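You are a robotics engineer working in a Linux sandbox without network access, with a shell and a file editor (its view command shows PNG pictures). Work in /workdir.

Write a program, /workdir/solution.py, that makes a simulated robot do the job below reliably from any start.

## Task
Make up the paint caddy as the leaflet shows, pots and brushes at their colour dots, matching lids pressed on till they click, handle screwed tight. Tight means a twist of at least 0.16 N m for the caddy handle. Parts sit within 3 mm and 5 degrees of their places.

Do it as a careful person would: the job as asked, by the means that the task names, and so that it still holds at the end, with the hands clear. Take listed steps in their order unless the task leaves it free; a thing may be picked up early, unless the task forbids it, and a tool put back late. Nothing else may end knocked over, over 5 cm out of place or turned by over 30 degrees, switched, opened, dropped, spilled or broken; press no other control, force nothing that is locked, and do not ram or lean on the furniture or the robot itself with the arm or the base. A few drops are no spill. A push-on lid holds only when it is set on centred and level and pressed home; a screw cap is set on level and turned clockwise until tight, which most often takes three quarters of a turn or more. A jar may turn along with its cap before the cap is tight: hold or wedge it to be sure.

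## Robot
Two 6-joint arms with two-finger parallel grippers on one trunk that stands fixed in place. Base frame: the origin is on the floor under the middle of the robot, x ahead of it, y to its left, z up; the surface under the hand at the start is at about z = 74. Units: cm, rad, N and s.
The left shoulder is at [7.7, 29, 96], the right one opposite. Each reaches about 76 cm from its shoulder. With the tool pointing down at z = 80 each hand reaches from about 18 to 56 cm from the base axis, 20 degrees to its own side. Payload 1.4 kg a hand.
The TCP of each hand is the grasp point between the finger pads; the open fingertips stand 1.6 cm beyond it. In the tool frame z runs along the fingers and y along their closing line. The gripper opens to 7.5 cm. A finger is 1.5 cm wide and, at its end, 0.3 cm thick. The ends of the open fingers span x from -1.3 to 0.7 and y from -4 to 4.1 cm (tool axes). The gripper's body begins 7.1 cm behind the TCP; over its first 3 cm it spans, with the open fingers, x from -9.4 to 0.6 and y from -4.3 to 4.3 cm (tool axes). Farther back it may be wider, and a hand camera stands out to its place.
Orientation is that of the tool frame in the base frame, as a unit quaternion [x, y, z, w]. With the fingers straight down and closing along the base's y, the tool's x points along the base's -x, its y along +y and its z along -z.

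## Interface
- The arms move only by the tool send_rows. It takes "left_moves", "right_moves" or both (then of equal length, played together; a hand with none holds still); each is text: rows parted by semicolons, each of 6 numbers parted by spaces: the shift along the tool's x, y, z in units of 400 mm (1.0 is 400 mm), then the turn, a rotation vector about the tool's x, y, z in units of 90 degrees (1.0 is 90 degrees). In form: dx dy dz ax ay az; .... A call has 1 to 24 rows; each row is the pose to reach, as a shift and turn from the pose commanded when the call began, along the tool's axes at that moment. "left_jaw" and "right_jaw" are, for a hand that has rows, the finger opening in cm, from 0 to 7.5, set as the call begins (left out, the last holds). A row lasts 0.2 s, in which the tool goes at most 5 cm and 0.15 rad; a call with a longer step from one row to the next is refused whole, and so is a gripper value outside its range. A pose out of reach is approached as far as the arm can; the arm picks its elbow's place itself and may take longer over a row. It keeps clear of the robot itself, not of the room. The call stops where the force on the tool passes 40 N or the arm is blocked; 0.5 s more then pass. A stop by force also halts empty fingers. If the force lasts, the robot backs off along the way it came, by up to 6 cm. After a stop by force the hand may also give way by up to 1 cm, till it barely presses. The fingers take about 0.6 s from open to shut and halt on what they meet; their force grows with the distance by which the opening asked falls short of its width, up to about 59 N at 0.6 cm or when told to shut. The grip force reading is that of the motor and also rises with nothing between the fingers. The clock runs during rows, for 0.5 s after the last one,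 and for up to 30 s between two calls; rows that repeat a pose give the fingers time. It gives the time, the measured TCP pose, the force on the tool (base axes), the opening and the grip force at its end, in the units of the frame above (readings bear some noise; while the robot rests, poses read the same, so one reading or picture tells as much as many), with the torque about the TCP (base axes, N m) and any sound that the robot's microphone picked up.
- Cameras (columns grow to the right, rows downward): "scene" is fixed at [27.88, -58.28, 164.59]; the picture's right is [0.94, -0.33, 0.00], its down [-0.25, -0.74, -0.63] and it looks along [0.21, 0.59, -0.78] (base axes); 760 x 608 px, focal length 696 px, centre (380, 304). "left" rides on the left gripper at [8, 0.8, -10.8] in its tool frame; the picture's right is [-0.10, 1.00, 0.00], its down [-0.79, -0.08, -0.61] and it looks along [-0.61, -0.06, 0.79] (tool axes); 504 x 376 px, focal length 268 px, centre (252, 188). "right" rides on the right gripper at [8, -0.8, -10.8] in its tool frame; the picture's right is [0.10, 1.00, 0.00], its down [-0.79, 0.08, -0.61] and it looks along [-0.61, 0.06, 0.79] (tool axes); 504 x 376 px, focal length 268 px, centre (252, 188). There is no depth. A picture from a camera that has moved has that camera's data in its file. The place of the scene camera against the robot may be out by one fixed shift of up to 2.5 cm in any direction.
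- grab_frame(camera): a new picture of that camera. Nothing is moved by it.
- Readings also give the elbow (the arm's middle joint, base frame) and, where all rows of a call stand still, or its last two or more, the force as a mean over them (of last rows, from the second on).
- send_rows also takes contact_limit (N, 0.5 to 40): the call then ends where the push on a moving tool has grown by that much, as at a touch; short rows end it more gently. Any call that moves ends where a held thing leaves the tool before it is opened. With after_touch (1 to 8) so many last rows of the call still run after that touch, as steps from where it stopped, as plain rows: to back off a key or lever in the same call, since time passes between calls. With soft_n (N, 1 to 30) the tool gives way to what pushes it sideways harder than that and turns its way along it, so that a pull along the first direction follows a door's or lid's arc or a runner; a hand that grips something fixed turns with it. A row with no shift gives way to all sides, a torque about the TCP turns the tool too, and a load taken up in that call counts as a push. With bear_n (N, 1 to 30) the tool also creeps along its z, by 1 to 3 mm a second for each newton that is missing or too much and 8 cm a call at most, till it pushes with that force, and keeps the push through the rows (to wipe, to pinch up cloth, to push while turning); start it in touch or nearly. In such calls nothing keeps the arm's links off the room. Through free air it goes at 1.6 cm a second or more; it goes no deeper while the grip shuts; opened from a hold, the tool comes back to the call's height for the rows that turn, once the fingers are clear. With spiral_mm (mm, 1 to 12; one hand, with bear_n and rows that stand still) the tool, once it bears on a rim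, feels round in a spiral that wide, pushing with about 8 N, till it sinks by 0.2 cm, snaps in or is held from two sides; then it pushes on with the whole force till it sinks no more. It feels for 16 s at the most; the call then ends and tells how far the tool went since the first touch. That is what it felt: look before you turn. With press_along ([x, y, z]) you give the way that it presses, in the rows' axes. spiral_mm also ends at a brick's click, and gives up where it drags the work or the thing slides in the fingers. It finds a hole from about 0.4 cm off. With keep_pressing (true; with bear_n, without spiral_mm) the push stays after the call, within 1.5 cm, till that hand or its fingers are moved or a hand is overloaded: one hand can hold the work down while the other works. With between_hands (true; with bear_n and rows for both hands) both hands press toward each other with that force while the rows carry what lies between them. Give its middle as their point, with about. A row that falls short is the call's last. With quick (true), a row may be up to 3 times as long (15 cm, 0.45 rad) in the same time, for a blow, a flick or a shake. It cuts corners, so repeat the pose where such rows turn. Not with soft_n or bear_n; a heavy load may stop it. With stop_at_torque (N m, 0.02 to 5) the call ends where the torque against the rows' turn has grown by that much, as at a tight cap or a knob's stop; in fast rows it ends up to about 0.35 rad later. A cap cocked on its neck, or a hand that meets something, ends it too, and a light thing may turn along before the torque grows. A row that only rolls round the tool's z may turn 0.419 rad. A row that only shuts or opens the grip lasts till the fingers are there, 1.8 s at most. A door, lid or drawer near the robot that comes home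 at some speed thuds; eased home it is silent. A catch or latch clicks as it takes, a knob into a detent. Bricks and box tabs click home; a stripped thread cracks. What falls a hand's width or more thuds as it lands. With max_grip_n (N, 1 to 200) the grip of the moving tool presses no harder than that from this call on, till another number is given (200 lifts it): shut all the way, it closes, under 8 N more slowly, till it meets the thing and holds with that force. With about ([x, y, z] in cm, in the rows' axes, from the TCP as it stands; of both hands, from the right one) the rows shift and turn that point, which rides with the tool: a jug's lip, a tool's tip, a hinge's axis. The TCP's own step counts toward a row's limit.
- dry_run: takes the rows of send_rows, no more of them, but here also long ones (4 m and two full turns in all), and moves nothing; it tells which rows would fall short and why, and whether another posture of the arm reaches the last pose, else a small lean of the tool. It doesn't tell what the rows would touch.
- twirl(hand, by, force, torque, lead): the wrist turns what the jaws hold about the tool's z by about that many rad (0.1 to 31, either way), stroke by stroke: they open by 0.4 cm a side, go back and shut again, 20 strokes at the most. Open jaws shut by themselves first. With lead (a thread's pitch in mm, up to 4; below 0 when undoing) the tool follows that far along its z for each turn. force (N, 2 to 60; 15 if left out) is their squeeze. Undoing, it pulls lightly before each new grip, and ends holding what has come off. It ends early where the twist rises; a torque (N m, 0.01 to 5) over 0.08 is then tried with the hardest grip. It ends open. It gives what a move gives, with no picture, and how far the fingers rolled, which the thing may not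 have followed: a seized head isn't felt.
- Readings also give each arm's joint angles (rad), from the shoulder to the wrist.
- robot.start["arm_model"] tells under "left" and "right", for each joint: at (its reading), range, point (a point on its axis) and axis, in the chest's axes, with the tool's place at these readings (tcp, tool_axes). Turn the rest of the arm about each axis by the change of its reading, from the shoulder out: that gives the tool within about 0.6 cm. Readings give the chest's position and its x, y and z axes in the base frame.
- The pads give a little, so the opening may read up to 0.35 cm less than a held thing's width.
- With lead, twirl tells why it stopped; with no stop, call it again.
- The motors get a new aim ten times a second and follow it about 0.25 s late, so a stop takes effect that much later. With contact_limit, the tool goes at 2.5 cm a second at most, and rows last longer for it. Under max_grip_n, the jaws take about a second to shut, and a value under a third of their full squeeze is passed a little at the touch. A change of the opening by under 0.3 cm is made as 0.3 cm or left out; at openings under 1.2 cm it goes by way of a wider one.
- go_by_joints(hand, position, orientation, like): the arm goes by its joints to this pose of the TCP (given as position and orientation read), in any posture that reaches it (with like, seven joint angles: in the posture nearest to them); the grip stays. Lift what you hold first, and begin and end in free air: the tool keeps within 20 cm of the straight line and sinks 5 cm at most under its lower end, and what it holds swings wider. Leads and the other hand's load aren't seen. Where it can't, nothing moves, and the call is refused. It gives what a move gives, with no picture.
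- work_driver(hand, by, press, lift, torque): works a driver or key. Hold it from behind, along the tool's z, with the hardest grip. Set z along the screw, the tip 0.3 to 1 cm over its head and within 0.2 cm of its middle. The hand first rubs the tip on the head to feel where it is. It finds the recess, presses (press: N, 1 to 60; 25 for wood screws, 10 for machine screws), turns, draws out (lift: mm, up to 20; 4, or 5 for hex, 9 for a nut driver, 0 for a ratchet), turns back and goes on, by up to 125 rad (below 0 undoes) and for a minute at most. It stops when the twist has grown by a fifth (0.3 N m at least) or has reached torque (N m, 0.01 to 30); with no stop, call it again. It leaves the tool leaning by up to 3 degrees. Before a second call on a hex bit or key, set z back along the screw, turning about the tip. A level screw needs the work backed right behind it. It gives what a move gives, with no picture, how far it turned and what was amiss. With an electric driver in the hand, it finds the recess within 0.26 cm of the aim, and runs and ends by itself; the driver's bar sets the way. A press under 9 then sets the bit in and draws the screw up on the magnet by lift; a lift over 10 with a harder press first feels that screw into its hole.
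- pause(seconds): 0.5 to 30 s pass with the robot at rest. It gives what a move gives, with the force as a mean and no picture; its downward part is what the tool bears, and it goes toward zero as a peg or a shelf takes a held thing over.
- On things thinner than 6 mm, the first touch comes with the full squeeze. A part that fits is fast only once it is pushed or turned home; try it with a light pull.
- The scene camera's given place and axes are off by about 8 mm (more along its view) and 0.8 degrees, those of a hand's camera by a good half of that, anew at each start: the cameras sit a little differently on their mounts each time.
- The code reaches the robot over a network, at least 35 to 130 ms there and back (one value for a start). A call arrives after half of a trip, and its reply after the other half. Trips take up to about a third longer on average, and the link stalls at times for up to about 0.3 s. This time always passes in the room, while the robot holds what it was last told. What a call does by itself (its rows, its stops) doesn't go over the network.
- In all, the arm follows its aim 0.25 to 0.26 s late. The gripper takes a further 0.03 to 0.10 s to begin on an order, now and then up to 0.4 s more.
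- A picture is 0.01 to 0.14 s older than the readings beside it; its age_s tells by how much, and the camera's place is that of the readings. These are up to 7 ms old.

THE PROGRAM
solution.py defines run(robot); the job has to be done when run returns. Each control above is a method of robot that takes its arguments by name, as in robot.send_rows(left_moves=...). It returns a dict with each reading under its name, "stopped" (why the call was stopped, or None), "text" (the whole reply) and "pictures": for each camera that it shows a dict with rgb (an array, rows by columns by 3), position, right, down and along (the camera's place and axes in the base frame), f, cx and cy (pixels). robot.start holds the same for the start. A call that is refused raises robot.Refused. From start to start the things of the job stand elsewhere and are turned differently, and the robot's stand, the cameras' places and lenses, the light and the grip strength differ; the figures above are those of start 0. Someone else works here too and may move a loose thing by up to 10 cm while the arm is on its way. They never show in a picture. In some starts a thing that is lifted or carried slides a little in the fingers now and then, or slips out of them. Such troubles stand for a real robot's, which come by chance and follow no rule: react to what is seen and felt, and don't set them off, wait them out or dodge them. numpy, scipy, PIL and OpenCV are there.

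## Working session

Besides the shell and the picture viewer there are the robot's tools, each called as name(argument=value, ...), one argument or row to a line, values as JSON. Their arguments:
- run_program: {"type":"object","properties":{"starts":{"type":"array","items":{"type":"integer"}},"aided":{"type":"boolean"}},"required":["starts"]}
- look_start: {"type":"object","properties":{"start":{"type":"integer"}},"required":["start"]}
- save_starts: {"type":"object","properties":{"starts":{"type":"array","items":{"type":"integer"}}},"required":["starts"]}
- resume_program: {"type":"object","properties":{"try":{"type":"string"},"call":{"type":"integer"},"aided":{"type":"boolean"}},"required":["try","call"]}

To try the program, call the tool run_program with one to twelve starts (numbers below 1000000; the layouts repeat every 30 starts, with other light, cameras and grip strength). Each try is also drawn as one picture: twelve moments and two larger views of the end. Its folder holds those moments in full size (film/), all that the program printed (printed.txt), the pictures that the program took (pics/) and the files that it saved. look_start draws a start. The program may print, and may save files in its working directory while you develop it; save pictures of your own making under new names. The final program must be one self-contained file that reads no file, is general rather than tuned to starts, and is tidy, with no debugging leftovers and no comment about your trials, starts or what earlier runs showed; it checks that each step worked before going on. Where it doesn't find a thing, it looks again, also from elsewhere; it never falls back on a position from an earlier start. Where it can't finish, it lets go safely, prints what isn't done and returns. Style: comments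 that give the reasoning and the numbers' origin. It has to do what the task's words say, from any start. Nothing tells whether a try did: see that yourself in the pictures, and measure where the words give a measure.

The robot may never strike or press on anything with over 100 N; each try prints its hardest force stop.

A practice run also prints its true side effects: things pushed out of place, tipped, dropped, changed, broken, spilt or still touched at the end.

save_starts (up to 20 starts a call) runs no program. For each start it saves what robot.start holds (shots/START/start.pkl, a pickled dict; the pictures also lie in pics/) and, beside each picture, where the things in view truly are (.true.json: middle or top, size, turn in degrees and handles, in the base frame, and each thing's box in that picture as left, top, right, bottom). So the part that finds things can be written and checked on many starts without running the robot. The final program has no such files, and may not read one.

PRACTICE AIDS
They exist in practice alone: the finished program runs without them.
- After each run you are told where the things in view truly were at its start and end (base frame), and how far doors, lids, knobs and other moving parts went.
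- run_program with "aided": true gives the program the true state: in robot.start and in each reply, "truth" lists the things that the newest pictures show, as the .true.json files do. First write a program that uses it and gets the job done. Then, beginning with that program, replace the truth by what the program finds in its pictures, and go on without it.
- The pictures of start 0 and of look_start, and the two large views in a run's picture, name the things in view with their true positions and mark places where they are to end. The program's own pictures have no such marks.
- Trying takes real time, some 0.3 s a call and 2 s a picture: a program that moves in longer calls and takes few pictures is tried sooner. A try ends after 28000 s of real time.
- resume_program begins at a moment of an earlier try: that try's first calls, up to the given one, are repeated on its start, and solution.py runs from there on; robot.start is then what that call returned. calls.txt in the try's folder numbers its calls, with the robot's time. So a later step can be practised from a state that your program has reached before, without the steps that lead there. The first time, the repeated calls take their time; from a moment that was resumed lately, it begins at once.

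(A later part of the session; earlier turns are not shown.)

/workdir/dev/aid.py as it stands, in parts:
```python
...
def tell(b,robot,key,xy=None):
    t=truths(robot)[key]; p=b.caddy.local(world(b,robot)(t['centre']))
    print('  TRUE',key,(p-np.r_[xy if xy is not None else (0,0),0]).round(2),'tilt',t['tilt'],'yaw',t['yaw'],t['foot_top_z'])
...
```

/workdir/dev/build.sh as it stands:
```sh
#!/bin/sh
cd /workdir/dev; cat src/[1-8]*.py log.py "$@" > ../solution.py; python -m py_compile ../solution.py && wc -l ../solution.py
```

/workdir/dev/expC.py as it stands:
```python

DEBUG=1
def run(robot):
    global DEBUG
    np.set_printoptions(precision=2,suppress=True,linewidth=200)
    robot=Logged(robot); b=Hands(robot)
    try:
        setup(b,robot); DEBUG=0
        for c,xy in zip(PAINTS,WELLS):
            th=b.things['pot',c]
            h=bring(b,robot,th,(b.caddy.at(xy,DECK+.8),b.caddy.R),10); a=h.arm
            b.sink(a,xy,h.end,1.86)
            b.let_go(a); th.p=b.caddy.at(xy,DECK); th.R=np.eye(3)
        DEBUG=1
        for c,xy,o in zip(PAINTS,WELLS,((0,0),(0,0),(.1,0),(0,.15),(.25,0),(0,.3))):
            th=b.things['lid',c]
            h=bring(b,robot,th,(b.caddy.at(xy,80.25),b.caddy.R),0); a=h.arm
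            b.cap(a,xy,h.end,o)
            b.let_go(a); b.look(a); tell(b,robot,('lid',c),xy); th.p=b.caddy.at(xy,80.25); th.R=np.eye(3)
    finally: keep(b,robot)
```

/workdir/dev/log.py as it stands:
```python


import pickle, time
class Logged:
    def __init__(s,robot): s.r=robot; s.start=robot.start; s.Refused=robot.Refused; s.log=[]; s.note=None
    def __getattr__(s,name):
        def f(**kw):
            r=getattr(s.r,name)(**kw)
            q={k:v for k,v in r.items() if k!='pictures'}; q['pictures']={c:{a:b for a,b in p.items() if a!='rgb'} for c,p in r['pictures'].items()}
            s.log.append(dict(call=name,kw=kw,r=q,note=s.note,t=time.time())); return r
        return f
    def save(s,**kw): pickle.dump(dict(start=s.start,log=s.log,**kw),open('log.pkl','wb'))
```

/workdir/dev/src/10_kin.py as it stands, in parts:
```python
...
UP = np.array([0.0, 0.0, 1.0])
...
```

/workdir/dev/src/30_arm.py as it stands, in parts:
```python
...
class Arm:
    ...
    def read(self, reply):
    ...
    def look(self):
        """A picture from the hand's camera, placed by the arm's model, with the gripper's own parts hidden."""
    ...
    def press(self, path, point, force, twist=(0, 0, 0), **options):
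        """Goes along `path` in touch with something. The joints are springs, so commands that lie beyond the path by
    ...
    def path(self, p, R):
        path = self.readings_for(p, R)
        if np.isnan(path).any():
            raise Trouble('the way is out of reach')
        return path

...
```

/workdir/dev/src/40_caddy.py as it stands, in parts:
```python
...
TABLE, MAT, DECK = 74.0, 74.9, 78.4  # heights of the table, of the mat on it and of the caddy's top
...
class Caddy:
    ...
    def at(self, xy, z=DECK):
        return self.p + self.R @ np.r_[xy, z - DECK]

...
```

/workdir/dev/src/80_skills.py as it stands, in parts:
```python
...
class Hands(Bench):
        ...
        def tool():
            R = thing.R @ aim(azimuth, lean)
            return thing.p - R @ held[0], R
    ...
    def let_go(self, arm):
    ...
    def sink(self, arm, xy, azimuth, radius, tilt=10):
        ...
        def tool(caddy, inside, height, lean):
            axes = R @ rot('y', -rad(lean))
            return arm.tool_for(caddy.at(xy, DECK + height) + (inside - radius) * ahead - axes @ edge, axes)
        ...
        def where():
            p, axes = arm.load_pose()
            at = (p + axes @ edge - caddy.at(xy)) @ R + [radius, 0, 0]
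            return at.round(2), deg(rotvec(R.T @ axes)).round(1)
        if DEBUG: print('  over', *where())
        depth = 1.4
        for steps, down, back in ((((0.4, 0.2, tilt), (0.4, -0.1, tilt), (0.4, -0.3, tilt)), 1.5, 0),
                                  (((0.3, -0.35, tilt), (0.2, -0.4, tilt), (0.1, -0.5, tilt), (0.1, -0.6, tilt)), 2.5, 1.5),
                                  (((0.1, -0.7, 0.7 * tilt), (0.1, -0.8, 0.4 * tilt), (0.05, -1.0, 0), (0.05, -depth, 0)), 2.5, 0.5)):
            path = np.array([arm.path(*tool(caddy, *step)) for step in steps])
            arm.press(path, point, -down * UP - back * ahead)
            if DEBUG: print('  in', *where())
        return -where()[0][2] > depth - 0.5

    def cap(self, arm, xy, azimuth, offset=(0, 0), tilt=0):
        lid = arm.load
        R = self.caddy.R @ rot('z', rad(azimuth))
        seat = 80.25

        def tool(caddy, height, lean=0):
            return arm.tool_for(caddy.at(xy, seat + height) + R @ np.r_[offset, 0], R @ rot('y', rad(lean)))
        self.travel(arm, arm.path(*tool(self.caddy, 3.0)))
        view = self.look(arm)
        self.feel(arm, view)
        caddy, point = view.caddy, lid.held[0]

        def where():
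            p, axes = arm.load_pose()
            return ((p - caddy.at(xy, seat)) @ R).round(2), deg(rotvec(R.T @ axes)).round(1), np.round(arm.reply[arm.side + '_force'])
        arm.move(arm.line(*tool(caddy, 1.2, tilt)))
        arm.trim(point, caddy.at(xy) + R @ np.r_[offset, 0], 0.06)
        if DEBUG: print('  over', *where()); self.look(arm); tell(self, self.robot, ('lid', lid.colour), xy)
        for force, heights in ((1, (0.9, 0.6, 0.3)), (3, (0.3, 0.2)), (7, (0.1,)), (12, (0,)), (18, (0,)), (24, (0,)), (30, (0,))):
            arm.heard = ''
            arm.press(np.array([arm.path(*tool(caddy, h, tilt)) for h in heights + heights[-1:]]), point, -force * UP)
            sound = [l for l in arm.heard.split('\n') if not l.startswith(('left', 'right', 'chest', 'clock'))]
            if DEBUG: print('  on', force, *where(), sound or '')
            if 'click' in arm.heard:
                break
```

```bash
cd /workdir/dev && python - <<'E'
s=open('src/80_skills.py').read()
a=s.index("        for force, heights in ((1,")
s=s[:a]+'''        for force, heights in ((1, (0.9, 0.6, 0.3, 0.3)), (3, (0.3, 0.2, 0.2))):
            arm.press(np.array([arm.path(*tool(caddy, h, tilt)) for h in heights]), point, -force * UP)
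            if DEBUG: print('  on', force, *where())
        if DEBUG: self.look(arm); tell(self, self.robot, ('lid', lid.colour), xy)
        for force in (7, 11, 15, 20, 25, 31):
            arm.heard = ''
            F = np.r_[np.linspace(3, force, 6)[1:], force, force, force, np.linspace(force, 3, 4)[1:]]
            arm.press(np.tile(arm.path(*tool(caddy, 0, tilt)), (len(F), 1)), point, -F[:, None] * UP)
            sound = [l for l in arm.heard.split('\\n') if not l.startswith(('left', 'right', 'chest', 'clock'))]
            if DEBUG: print('  on', force, *where(), sound or '')
            if 'click' in arm.heard:
                break
'''
s=s.replace("if DEBUG: print('  in', *where())","if DEBUG > 1: print('  in', *where())")
s=s.replace("        return -where()[0][2] > depth - 0.5","        if DEBUG: print('  in', *where())\n        return -where()[0][2] > depth - 0.5")
open('src/80_skills.py','w').write(s)
s=open('expC.py').read()
s=s.replace("; DEBUG=0","").replace("b.let_go(a); th.p=b.caddy.at(xy,DECK)","b.let_go(a); b.look(a); tell(b,robot,('pot',c),xy); th.p=b.caddy.at(xy,DECK)")
s=s.replace("    finally: keep","    except Exception:\n        import traceback; traceback.print_exc()\n    finally: keep")
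s+='''
_run=run
def run(robot):
    import contextlib
    with open('out.txt','w') as f, contextlib.redirect_stdout(f), contextlib.redirect_stderr(f): _run(robot)
'''
open('expC.py','w').write(s)
E
./build.sh aid.py expC.py
```

```text
1496 ../solution.py
```

run_program(
  starts=[0],
  aided=true,
)

```text
start 0: the program ran to its end; ended at 116 s after 68 calls; force stops 0; side effects: caddy pot red is still touched; picture: runs/014_start0/film.png
truly, at the start (base frame, cm): white paint pot middle [50.2, 37.4, 77.0], turned -49.0 degrees; yellow paint pot middle [33.0, 27.7, 76.1], turned -119.0 degrees; red paint pot middle [46.6, 51.7, 77.0], turned 37.0 degrees; blue paint pot middle [55.9, 28.6, 77.0], turned -81.0 degrees; green paint pot middle [27.5, 39.2, 76.1], turned -1.0 degrees; black paint pot middle [53.5, 48.0, 77.0], turned 158.0 degrees; orange paintbrush middle [61.2, -16.0, 83.3], turned -90.0 degrees; purple paintbrush middle [61.2, -12.0, 83.3], turned -90.0 degrees; teal paintbrush middle [61.2, -20.0, 83.3], turned -90.0 degrees; rinse beaker middle [68.0, -13.8, 78.2], turned 75.0 degrees; white pot lid middle [42.9, -23.3, 75.2], turned -19.0 degrees; yellow pot lid middle [54.2, -12.0, 75.4], turned -90.0 degrees; red pot lid middle [49.8, -34.0, 75.4], turned -170.0 degrees; blue pot lid middle [54.2, -28.0, 75.4], turned -90.0 degrees; green pot lid middle [33.1, -15.9, 74.5], turned -22.0 degrees; black pot lid middle [54.2, -20.0, 75.4], turned -90.0 degrees
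truly, at the end (base frame, cm): white paint pot middle [50.2, 37.4, 77.0], turned -49.0 degrees; yellow paint pot middle [33.0, 27.7, 76.1], turned -119.0 degrees; red paint pot middle [59.3, 6.7, 80.4], turned -13.0 degrees; blue paint pot middle [55.9, 28.6, 77.0], turned -81.0 degrees; green paint pot middle [27.5, 39.2, 76.1], turned -1.0 degrees; orange paintbrush middle [61.2, -16.0, 83.3], turned -90.0 degrees; purple paintbrush middle [61.2, -12.0, 83.3], turned -90.0 degrees; teal paintbrush middle [61.2, -20.0, 83.3], turned -90.0 degrees; rinse beaker middle [68.0, -13.8, 78.2], turned 75.0 degrees; white pot lid middle [42.9, -23.3, 75.2], turned -19.0 degrees; yellow pot lid middle [54.2, -12.0, 75.4], turned -90.0 degrees; red pot lid middle [49.8, -34.0, 75.4], turned -170.0 degrees; blue pot lid middle [54.2, -28.0, 75.4], turned -90.0 degrees; green pot lid middle [33.1, -15.9, 74.5], turned -22.0 degrees; black pot lid middle [54.2, -20.0, 75.4], turned -90.0 degrees; paint caddy work board middle [59.7, 9.0, 75.9], turned -90.0 degrees
```

```bash
cd /workdir/dev; cat ../runs/014_start0/out.txt | cut -c1-150
```

```text
red pot plan 4.0 left 30 30 340 True
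  pre 87 92 [0.19 0.12 0.15] rating 0.70
  at [0.05 0.02 0.03]
  gap 3.46 32.0
  held 72 72 [-0.08 -0.02  0.05] [ 1.3 -1.6 -1.1]
  held 41 69 [ 0.37  0.05 -0.81] [-0.6 -8.   0.1]
  over [ 0.3  -0.    0.65] [  0.2 -10.2  -0. ]
Traceback (most recent call last):
  File "solution.py", line 1481, in run
    b.sink(a,xy,h.end,1.86)
    ~~~~~~^^^^^^^^^^^^^^^^^
  File "solution.py", line 1368, in sink
    path = np.array([arm.path(*tool(caddy, *step)) for step in steps])
                     ~~~~~~~~^^^^^^^^^^^^^^^^^^^^^
  File "solution.py", line 500, in path
    raise Trouble('the way is out of reach')
<run_path>.Trouble: the way is out of reach
```

```bash
cd /workdir/dev; ls; wc -l src/*; cat src/10_kin.py src/20_vision.py
```

```text
a1.py
a2.py
aid.py
base.py
build.sh
cal.pkl
env.py
exp1.py
exp2.py
exp3.py
expA.py
expB.py
expC.py
expD.py
fits.pkl
fits.txt
fits2.pkl
fitshape.py
kin.py
load.py
log.py
mont.py
src
sv.py
t1.py
t10.py
t11.py
t12.py
t13.py
t14.py
t15.py
t16.py
t17.py
t18.py
t19.py
t2.py
t20.py
t21.py
t22.py
t3.py
t4.py
t5.py
t6.py
t7.py
t8.py
t9.py
truths.py
vis0.py
zoom.py
  112 src/10_kin.py
  151 src/20_vision.py
  279 src/30_arm.py
  115 src/40_caddy.py
   90 src/45_things.py
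  189 src/47_find.py
  108 src/50_plan.py
   85 src/55_grasp.py
  128 src/70_bench.py
  146 src/80_skills.py
 1403 total
import collections
import copy
import itertools

import cv2
import numpy as np
from scipy import ndimage
from scipy.optimize import least_squares
from scipy.spatial.transform import Rotation

rad, deg, norm = np.radians, np.degrees, np.linalg.norm
UP = np.array([0.0, 0.0, 1.0])


# ---------------------------------------------------------------- geometry

def rot(axis, angle):
    """Rotation matrices about 'x', 'y' or 'z', for any array of angles."""
    angle = np.asarray(angle, float)
    i = 'xyz'.index(axis)
    j, k = (i + 1) % 3, (i + 2) % 3
    R = np.zeros(angle.shape + (3, 3))
    R[..., i, i] = 1
    R[..., j, j] = R[..., k, k] = np.cos(angle)
    R[..., k, j] = np.sin(angle)
    R[..., j, k] = -np.sin(angle)
    return R


def turn(vector):
    return Rotation.from_rotvec(vector).as_matrix()


def rotvec(R):
    return Rotation.from_matrix(R).as_rotvec()


def unit(v):
    return v / (norm(v, axis=-1, keepdims=True) + 1e-12)


def apply(R, v):
    return np.einsum('...ij,...j->...i', R, v)


def aim(heading, pitch, roll=0):
    """Tool axes for fingers that lean from straight down by `pitch` toward `heading` (degrees)."""
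    return rot('z', rad(heading)) @ rot('y', -rad(pitch)) @ rot('x', rad(roll)) @ np.diag([-1.0, 1.0, -1.0])


class Kinematics:
    """The arm as a turntable, three parallel hinges and a two-axis wrist, sized from the robot's own arm model."""

    JOINTS = [0, 1, 3, 4, 5, 6]  # the third of the seven readings is a dummy

    def __init__(self, model, chest):
        at = np.array(model['at'])[self.JOINTS]
        point = np.array(model['point'])[self.JOINTS] + chest
        axis = np.array(model['axis'], float)[self.JOINTS]
        side = np.sign(axis[0, 2])
        self.sign = np.array([side, 1, 1, 1, side, side])
        self.zero = np.array([0, 0, 0, 0, np.pi / 2, 0])
        self.range = np.sort((np.array(model['range'])[self.JOINTS] - self.zero[:, None]) * self.sign[:, None], axis=1)
        self.base = np.r_[point[0, :2], point[1, 2]]
        forearm = point[3] - point[2]
        wrist = point[4] + axis[4] * ((point[5] - point[4]) @ axis[4])
        self.links = norm(point[1, :2] - point[0, :2]), norm(point[2] - point[1]), norm(forearm), norm(wrist - point[3])
        self.bend = at[1] + at[2] - np.arctan2(norm(forearm[:2]), forearm[2])
        self.tool = np.array(model['tool_axes']) @ (np.array(model['tcp']) + chest - wrist)

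    def angles(self, reading):
        return (np.array(reading)[self.JOINTS] - self.zero) * self.sign

    def chain(self, q):
        """The joints' axes, a point on each, and the TCP's position and axes."""
        l0, l1, l2, l3 = self.links
        A = rot('z', q[..., 0])
        shoulder = self.base + l0 * A[..., 0]
        elbow = shoulder + l1 * (A @ rot('y', q[..., 1]))[..., 2]
        hinge = elbow + l2 * (A @ rot('y', q[..., 1] + q[..., 2] - self.bend))[..., 2]
        B = A @ rot('y', q[..., 1] + q[..., 2] + q[..., 3])
        wrist = hinge + l3 * B[..., 2]
        R = B @ rot('x', q[..., 4]) @ rot('z', q[..., 5])
        axes = np.stack([A[..., 2], A[..., 1], A[..., 1], A[..., 1], B[..., 0], R[..., 2]], -2)
        points = np.stack([self.base + 0 * shoulder, shoulder, elbow, hinge, wrist, wrist], -2)
        return axes, points, wrist + R @ self.tool, R

    def pose(self, q):
        return self.chain(q)[2:]

    def solve(self, p, R):
        """Joint angles for any array of poses, elbow up; NaN where the pose is out of reach."""
        l0, l1, l2, l3 = self.links
        w = p - R @ self.tool - self.base
        q0 = np.arctan2(w[..., 1], w[..., 0])
        M = rot('z', -q0) @ R
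        slope = np.arctan2(M[..., 0, 2], M[..., 2, 2]) % (2 * np.pi)
        r = np.hypot(w[..., 0], w[..., 1]) - l0 - l3 * np.sin(slope)
        z = w[..., 2] - l3 * np.cos(slope)
        cosine = (r * r + z * z - l1 * l1 - l2 * l2) / (2 * l1 * l2)
        fold = np.arccos(np.where(np.abs(cosine) <= 1, cosine, np.nan))
        q1 = np.arctan2(r, z) - np.arctan2(l2 * np.sin(fold), l1 + l2 * np.cos(fold))
        q2 = fold + self.bend
        q4 = -np.arcsin(np.clip(M[..., 1, 2], -1, 1))
        q5 = np.arctan2(M[..., 1, 0], M[..., 1, 1])
        return np.stack(np.broadcast_arrays(q0, q1, q2, slope - q1 - q2, q4, q5), -1)

    def margin(self, q):
        """Radians left to the nearest joint limit; a nearly straight elbow counts as one."""
        room = np.minimum(q - self.range[:, 0], self.range[:, 1] - q)
        room[..., 2] = np.minimum(room[..., 2], (q[..., 2] - self.bend - 0.2) / 2)
        return np.nan_to_num(room.min(-1), nan=-1)


# ---------------------------------------------------------------- pictures

class View:
    """A picture with the place of its camera; `hidden` marks the pixels that fingers or other things cover."""

    def __init__(self, picture, p=None, R=None):
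        if R is None:
            p = np.array(picture['position'])
            R = Rotation.from_matrix(np.c_[picture['right'], picture['down'], picture['along']]).as_matrix()
        self.p, self.R, self.f = p, R, picture['f']
        self.centre = np.array([picture['cx'], picture['cy']]) - 0.5  # array indices count pixel middles
        self.rgb = picture['rgb'].astype(np.float32)
        self.hidden = np.zeros(self.rgb.shape[:2], np.uint8)

    def project(self, P):
        Q = (P - self.p) @ self.R
        return Q[..., :2] / np.maximum(Q[..., 2:], 0.5) * self.f + self.centre

    def shows(self, uv, border=3):
        height, width = self.hidden.shape
        u, v = np.rint(uv[..., 0]).astype(int), np.rint(uv[..., 1]).astype(int)
        inside = (u >= border) & (u < width - border) & (v >= border) & (v < height - border)
        return inside & (self.hidden[np.clip(v, 0, height - 1), np.clip(u, 0, width - 1)] == 0)

    def cover(self, P, grow=3):
        """Hides what lies behind the convex body round the points P."""
        hull = cv2.convexHull(np.rint(self.project(P)).astype(np.int32))
        cv2.fillConvexPoly(self.hidden, hull, 1)
        cv2.polylines(self.hidden, [hull], True, 1, 2 * grow)

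    def covered(self, bodies):
        """A copy in which these convex bodies are hidden too."""
        other = copy.copy(self)
        other.hidden = self.hidden.copy()
        for P in bodies:
            if ((P - self.p) @ self.R[:, 2]).min() > 1:
                other.cover(P)
        return other

    def normals(self, P, tangents):
        """Unit normals in the picture of curves through P, on the right hand of their tangents."""
        t = unit(self.project(P + 0.01 * tangents) - self.project(P))
        return np.c_[-t[:, 1], t[:, 0]]


def sample(image, uv, how=cv2.INTER_LINEAR):
    flat = uv.reshape(-1, 1, 2).astype(np.float32)
    step = 30000  # remap takes fewer than 2**15 rows
    parts = [cv2.remap(image, flat[i:i + step], None, how, borderMode=cv2.BORDER_REPLICATE)
             for i in range(0, max(len(flat), 1), step) if len(flat)]
    return np.concatenate(parts or [np.zeros(0)]).reshape(uv.shape[:-1] + image.shape[2:])


# Brightness and two opponent colours. Brightness counts less, as shade and shadow make edges in it alone.
OPPONENT = np.array([[0.577, 0.577, 0.577], [0.707, -0.707, 0], [0.408, 0.408, -0.816]]) * [[0.45], [1], [1]]


def find_edges(view, uv, normals, reach, tint):
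    """How far along each normal the best edge lies (px) and its step; `tint` is the colour step looked for, if known."""
    s = np.arange(-reach - 1, reach + 1.01, 0.5)
    profile = sample(view.rgb, uv[:, None] + s[:, None] * normals[:, None], cv2.INTER_CUBIC)
    step = profile[:, 2:] - profile[:, :-2]
    step = norm(step @ OPPONENT.T, axis=2) if tint is None else np.einsum('ijk,ik->ij', step, tint)
    s = s[1:-1]
    peak = (step[:, 1:-1] >= step[:, 2:]) & (step[:, 1:-1] >= step[:, :-2])
    k = ((step * np.exp(-0.5 * (s / reach) ** 2))[:, 1:-1] * peak).argmax(1) + 1
    i = np.arange(len(k))
    a, b, c = step[i, k - 1], step[i, k], step[i, k + 1]
    return s[k] + np.clip(0.25 * (a - c) / np.minimum(a - 2 * b + c, -1e-6), -0.25, 0.25), b * peak[i, k - 1]


Fit = collections.namedtuple('Fit', 'p R information matched visible')


def align(views, outline, p, R, prior, reaches, faint=4):
    """Shifts and turns a rigid model till its outline lies on the edges in the pictures.

    outline(view, p, R) gives points, their normals in the picture and their colour steps. `prior` is the inverse
    covariance of the shift (cm) and turn (rad) from where it begins. Edges are sought `reaches` px away, round by round.
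    """
    p0, R0, information, matched, visible = p, R, prior, 0, 0
    for reach in reaches:
        slopes, misses, visible = [np.zeros((0, 6))], [np.zeros(0)], 0
        for view in views:
            P, normals, tint = outline(view, p, R)
            uv, depth = view.project(P), (P - view.p) @ view.R[:, 2]
            keep = view.shows(uv) & (depth > 2)
            if not keep.any():
                continue
            P, normals, uv, depth = P[keep], normals[keep], uv[keep], depth[keep]
            miss, step = find_edges(view, uv, normals, reach, None if tint is None else tint[keep])
            push = np.c_[normals * view.f, -np.sum(normals * (uv - view.centre), 1)] / depth[:, None] @ view.R.T
            slopes.append(np.c_[push, np.cross(P - p, push)][step > faint])
            misses.append(miss[step > faint])
            visible += len(P)
        J, miss = np.vstack(slopes), np.concatenate(misses)
        drift, x = np.r_[p - p0, rotvec(R @ R0.T)], np.zeros(6)
        for scale in (reach / 2, reach / 3, reach / 4, reach / 5):
            # Neighbouring edge points share their errors, so each counts as good to 0.8 px and no better.
            weight = 1 / (1 + ((miss - J @ x) / scale) ** 2) / max(0.8, reach / 4) ** 2
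            information = (J.T * weight) @ J + prior
            x = np.linalg.solve(information, (J.T * weight) @ miss - prior @ drift)
        p, R = p + x[:3], turn(x[3:]) @ R
        matched = int(np.sum(np.abs(miss - J @ x) < 0.8))
    return Fit(p, R, information - prior, matched, visible)


def spread(shift, angle):
    """The prior for `align` from standard deviations in cm and degrees, each one number or three."""
    return np.diag(1 / np.r_[np.broadcast_to(shift, 3), rad(np.broadcast_to(angle, 3))] ** 2)


def ring(radius, count):
    a = np.arange(count) * 2 * np.pi / count
    return radius * np.c_[np.cos(a), np.sin(a), 0 * a]


# ---------------------------------------------------------------- the gripper's shape

# One finger in tool axes as (x, distance outward from its pad, z), measured from its outline in the pictures.
FINGER = np.array([
    (-0.3, 0, 1.6), (0.7, 0, 1.6), (-0.3, 0.25, 1.6), (0.7, 0.25, 1.6),
    (0.7, 0, 0.6), (0.7, 0.42, 0.6), (-1.3, 0, 0.55), (-1.3, 0.4, 0.55), (-0.3, 0.45, 0.5),
    (0.7, 0, -0.4), (0.7, 0.6, -0.4), (-2.2, 0, -0.4), (-2.2, 0.6, -0.4), (-0.7, 0.65, -0.4),
    (0.7, 0, -1.7), (0.7, 1.0, -1.7), (-3.1, 0, -1.3), (-3.1, 0.8, -1.3), (-1.2, 1.0, -1.5),
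    (0.7, 0, -3), (0.7, 1.5, -3), (-4.9, 0, -3.1), (-4.9, 1.5, -3.1), (-2, 1.7, -3), (-4, 0, -2.2),
    (0.7, 0, -4.6), (0.7, 2.8, -4.6), (-6.7, 0, -4.2), (-6.7, 2.3, -4.2), (-3, 2.8, -4.6), (-5.8, 0, -3.65),
    (-9, 0, -4.7), (-9, 2.8, -4.7), (-9, 2.8, -6), (0.7, 2.8, -6), (-4, 2.8, -6), (-7.9, 0, -4.45)])
# Stretches of it that stand out against the background: two ends, the side of the background, points on it.
FINGER_EDGES = [((0.7, 0.298, 1.3), (0.7, 0.547, -0.1), 1, 14), ((0.7, 0.595, -0.71), (0.7, 1.271, -2.48), 1, 16),
                ((-0.55, -0.012, 1.34), (-1.2, -0.006, 0.655), -1, 8), ((-1.48, -0.007, 0.365), (-2.92, 0.097, -1.115), -1, 12)]
PALM = np.array([(x, y, -4.7) for x in (0.7, -1.5, -4, -6.5, -9) for y in (-1.5, 0, 1.5)]
                + [(x, y, z) for x in (0.6, -2.7, -6, -9.4) for y in (-4.3, -2, 0, 2, 4.3) for z in (-6, -8.6)])


def finger(side, gap, points=FINGER):
    return (points + [0, gap / 2, 0]) * [1, side, 1]


def finger_outline(view, p, R):
    """The edges of both fingers at the opening of that picture; the fingers are darker than what lies behind."""
    points, tangents = [], []
    for side in (-1, 1):
        for a, b, outward, count in FINGER_EDGES[:4 if view.gap > 2.5 else 2]:
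            line = finger(side, view.gap, np.linspace(a, b, count))
            points.append(line)
            tangents.append(np.tile((line[0] - line[1]) * outward * side, (count, 1)))
    P = p + np.vstack(points) @ R.T
    return P, view.normals(P, np.vstack(tangents) @ R.T), np.full(P.shape, 0.577)
```

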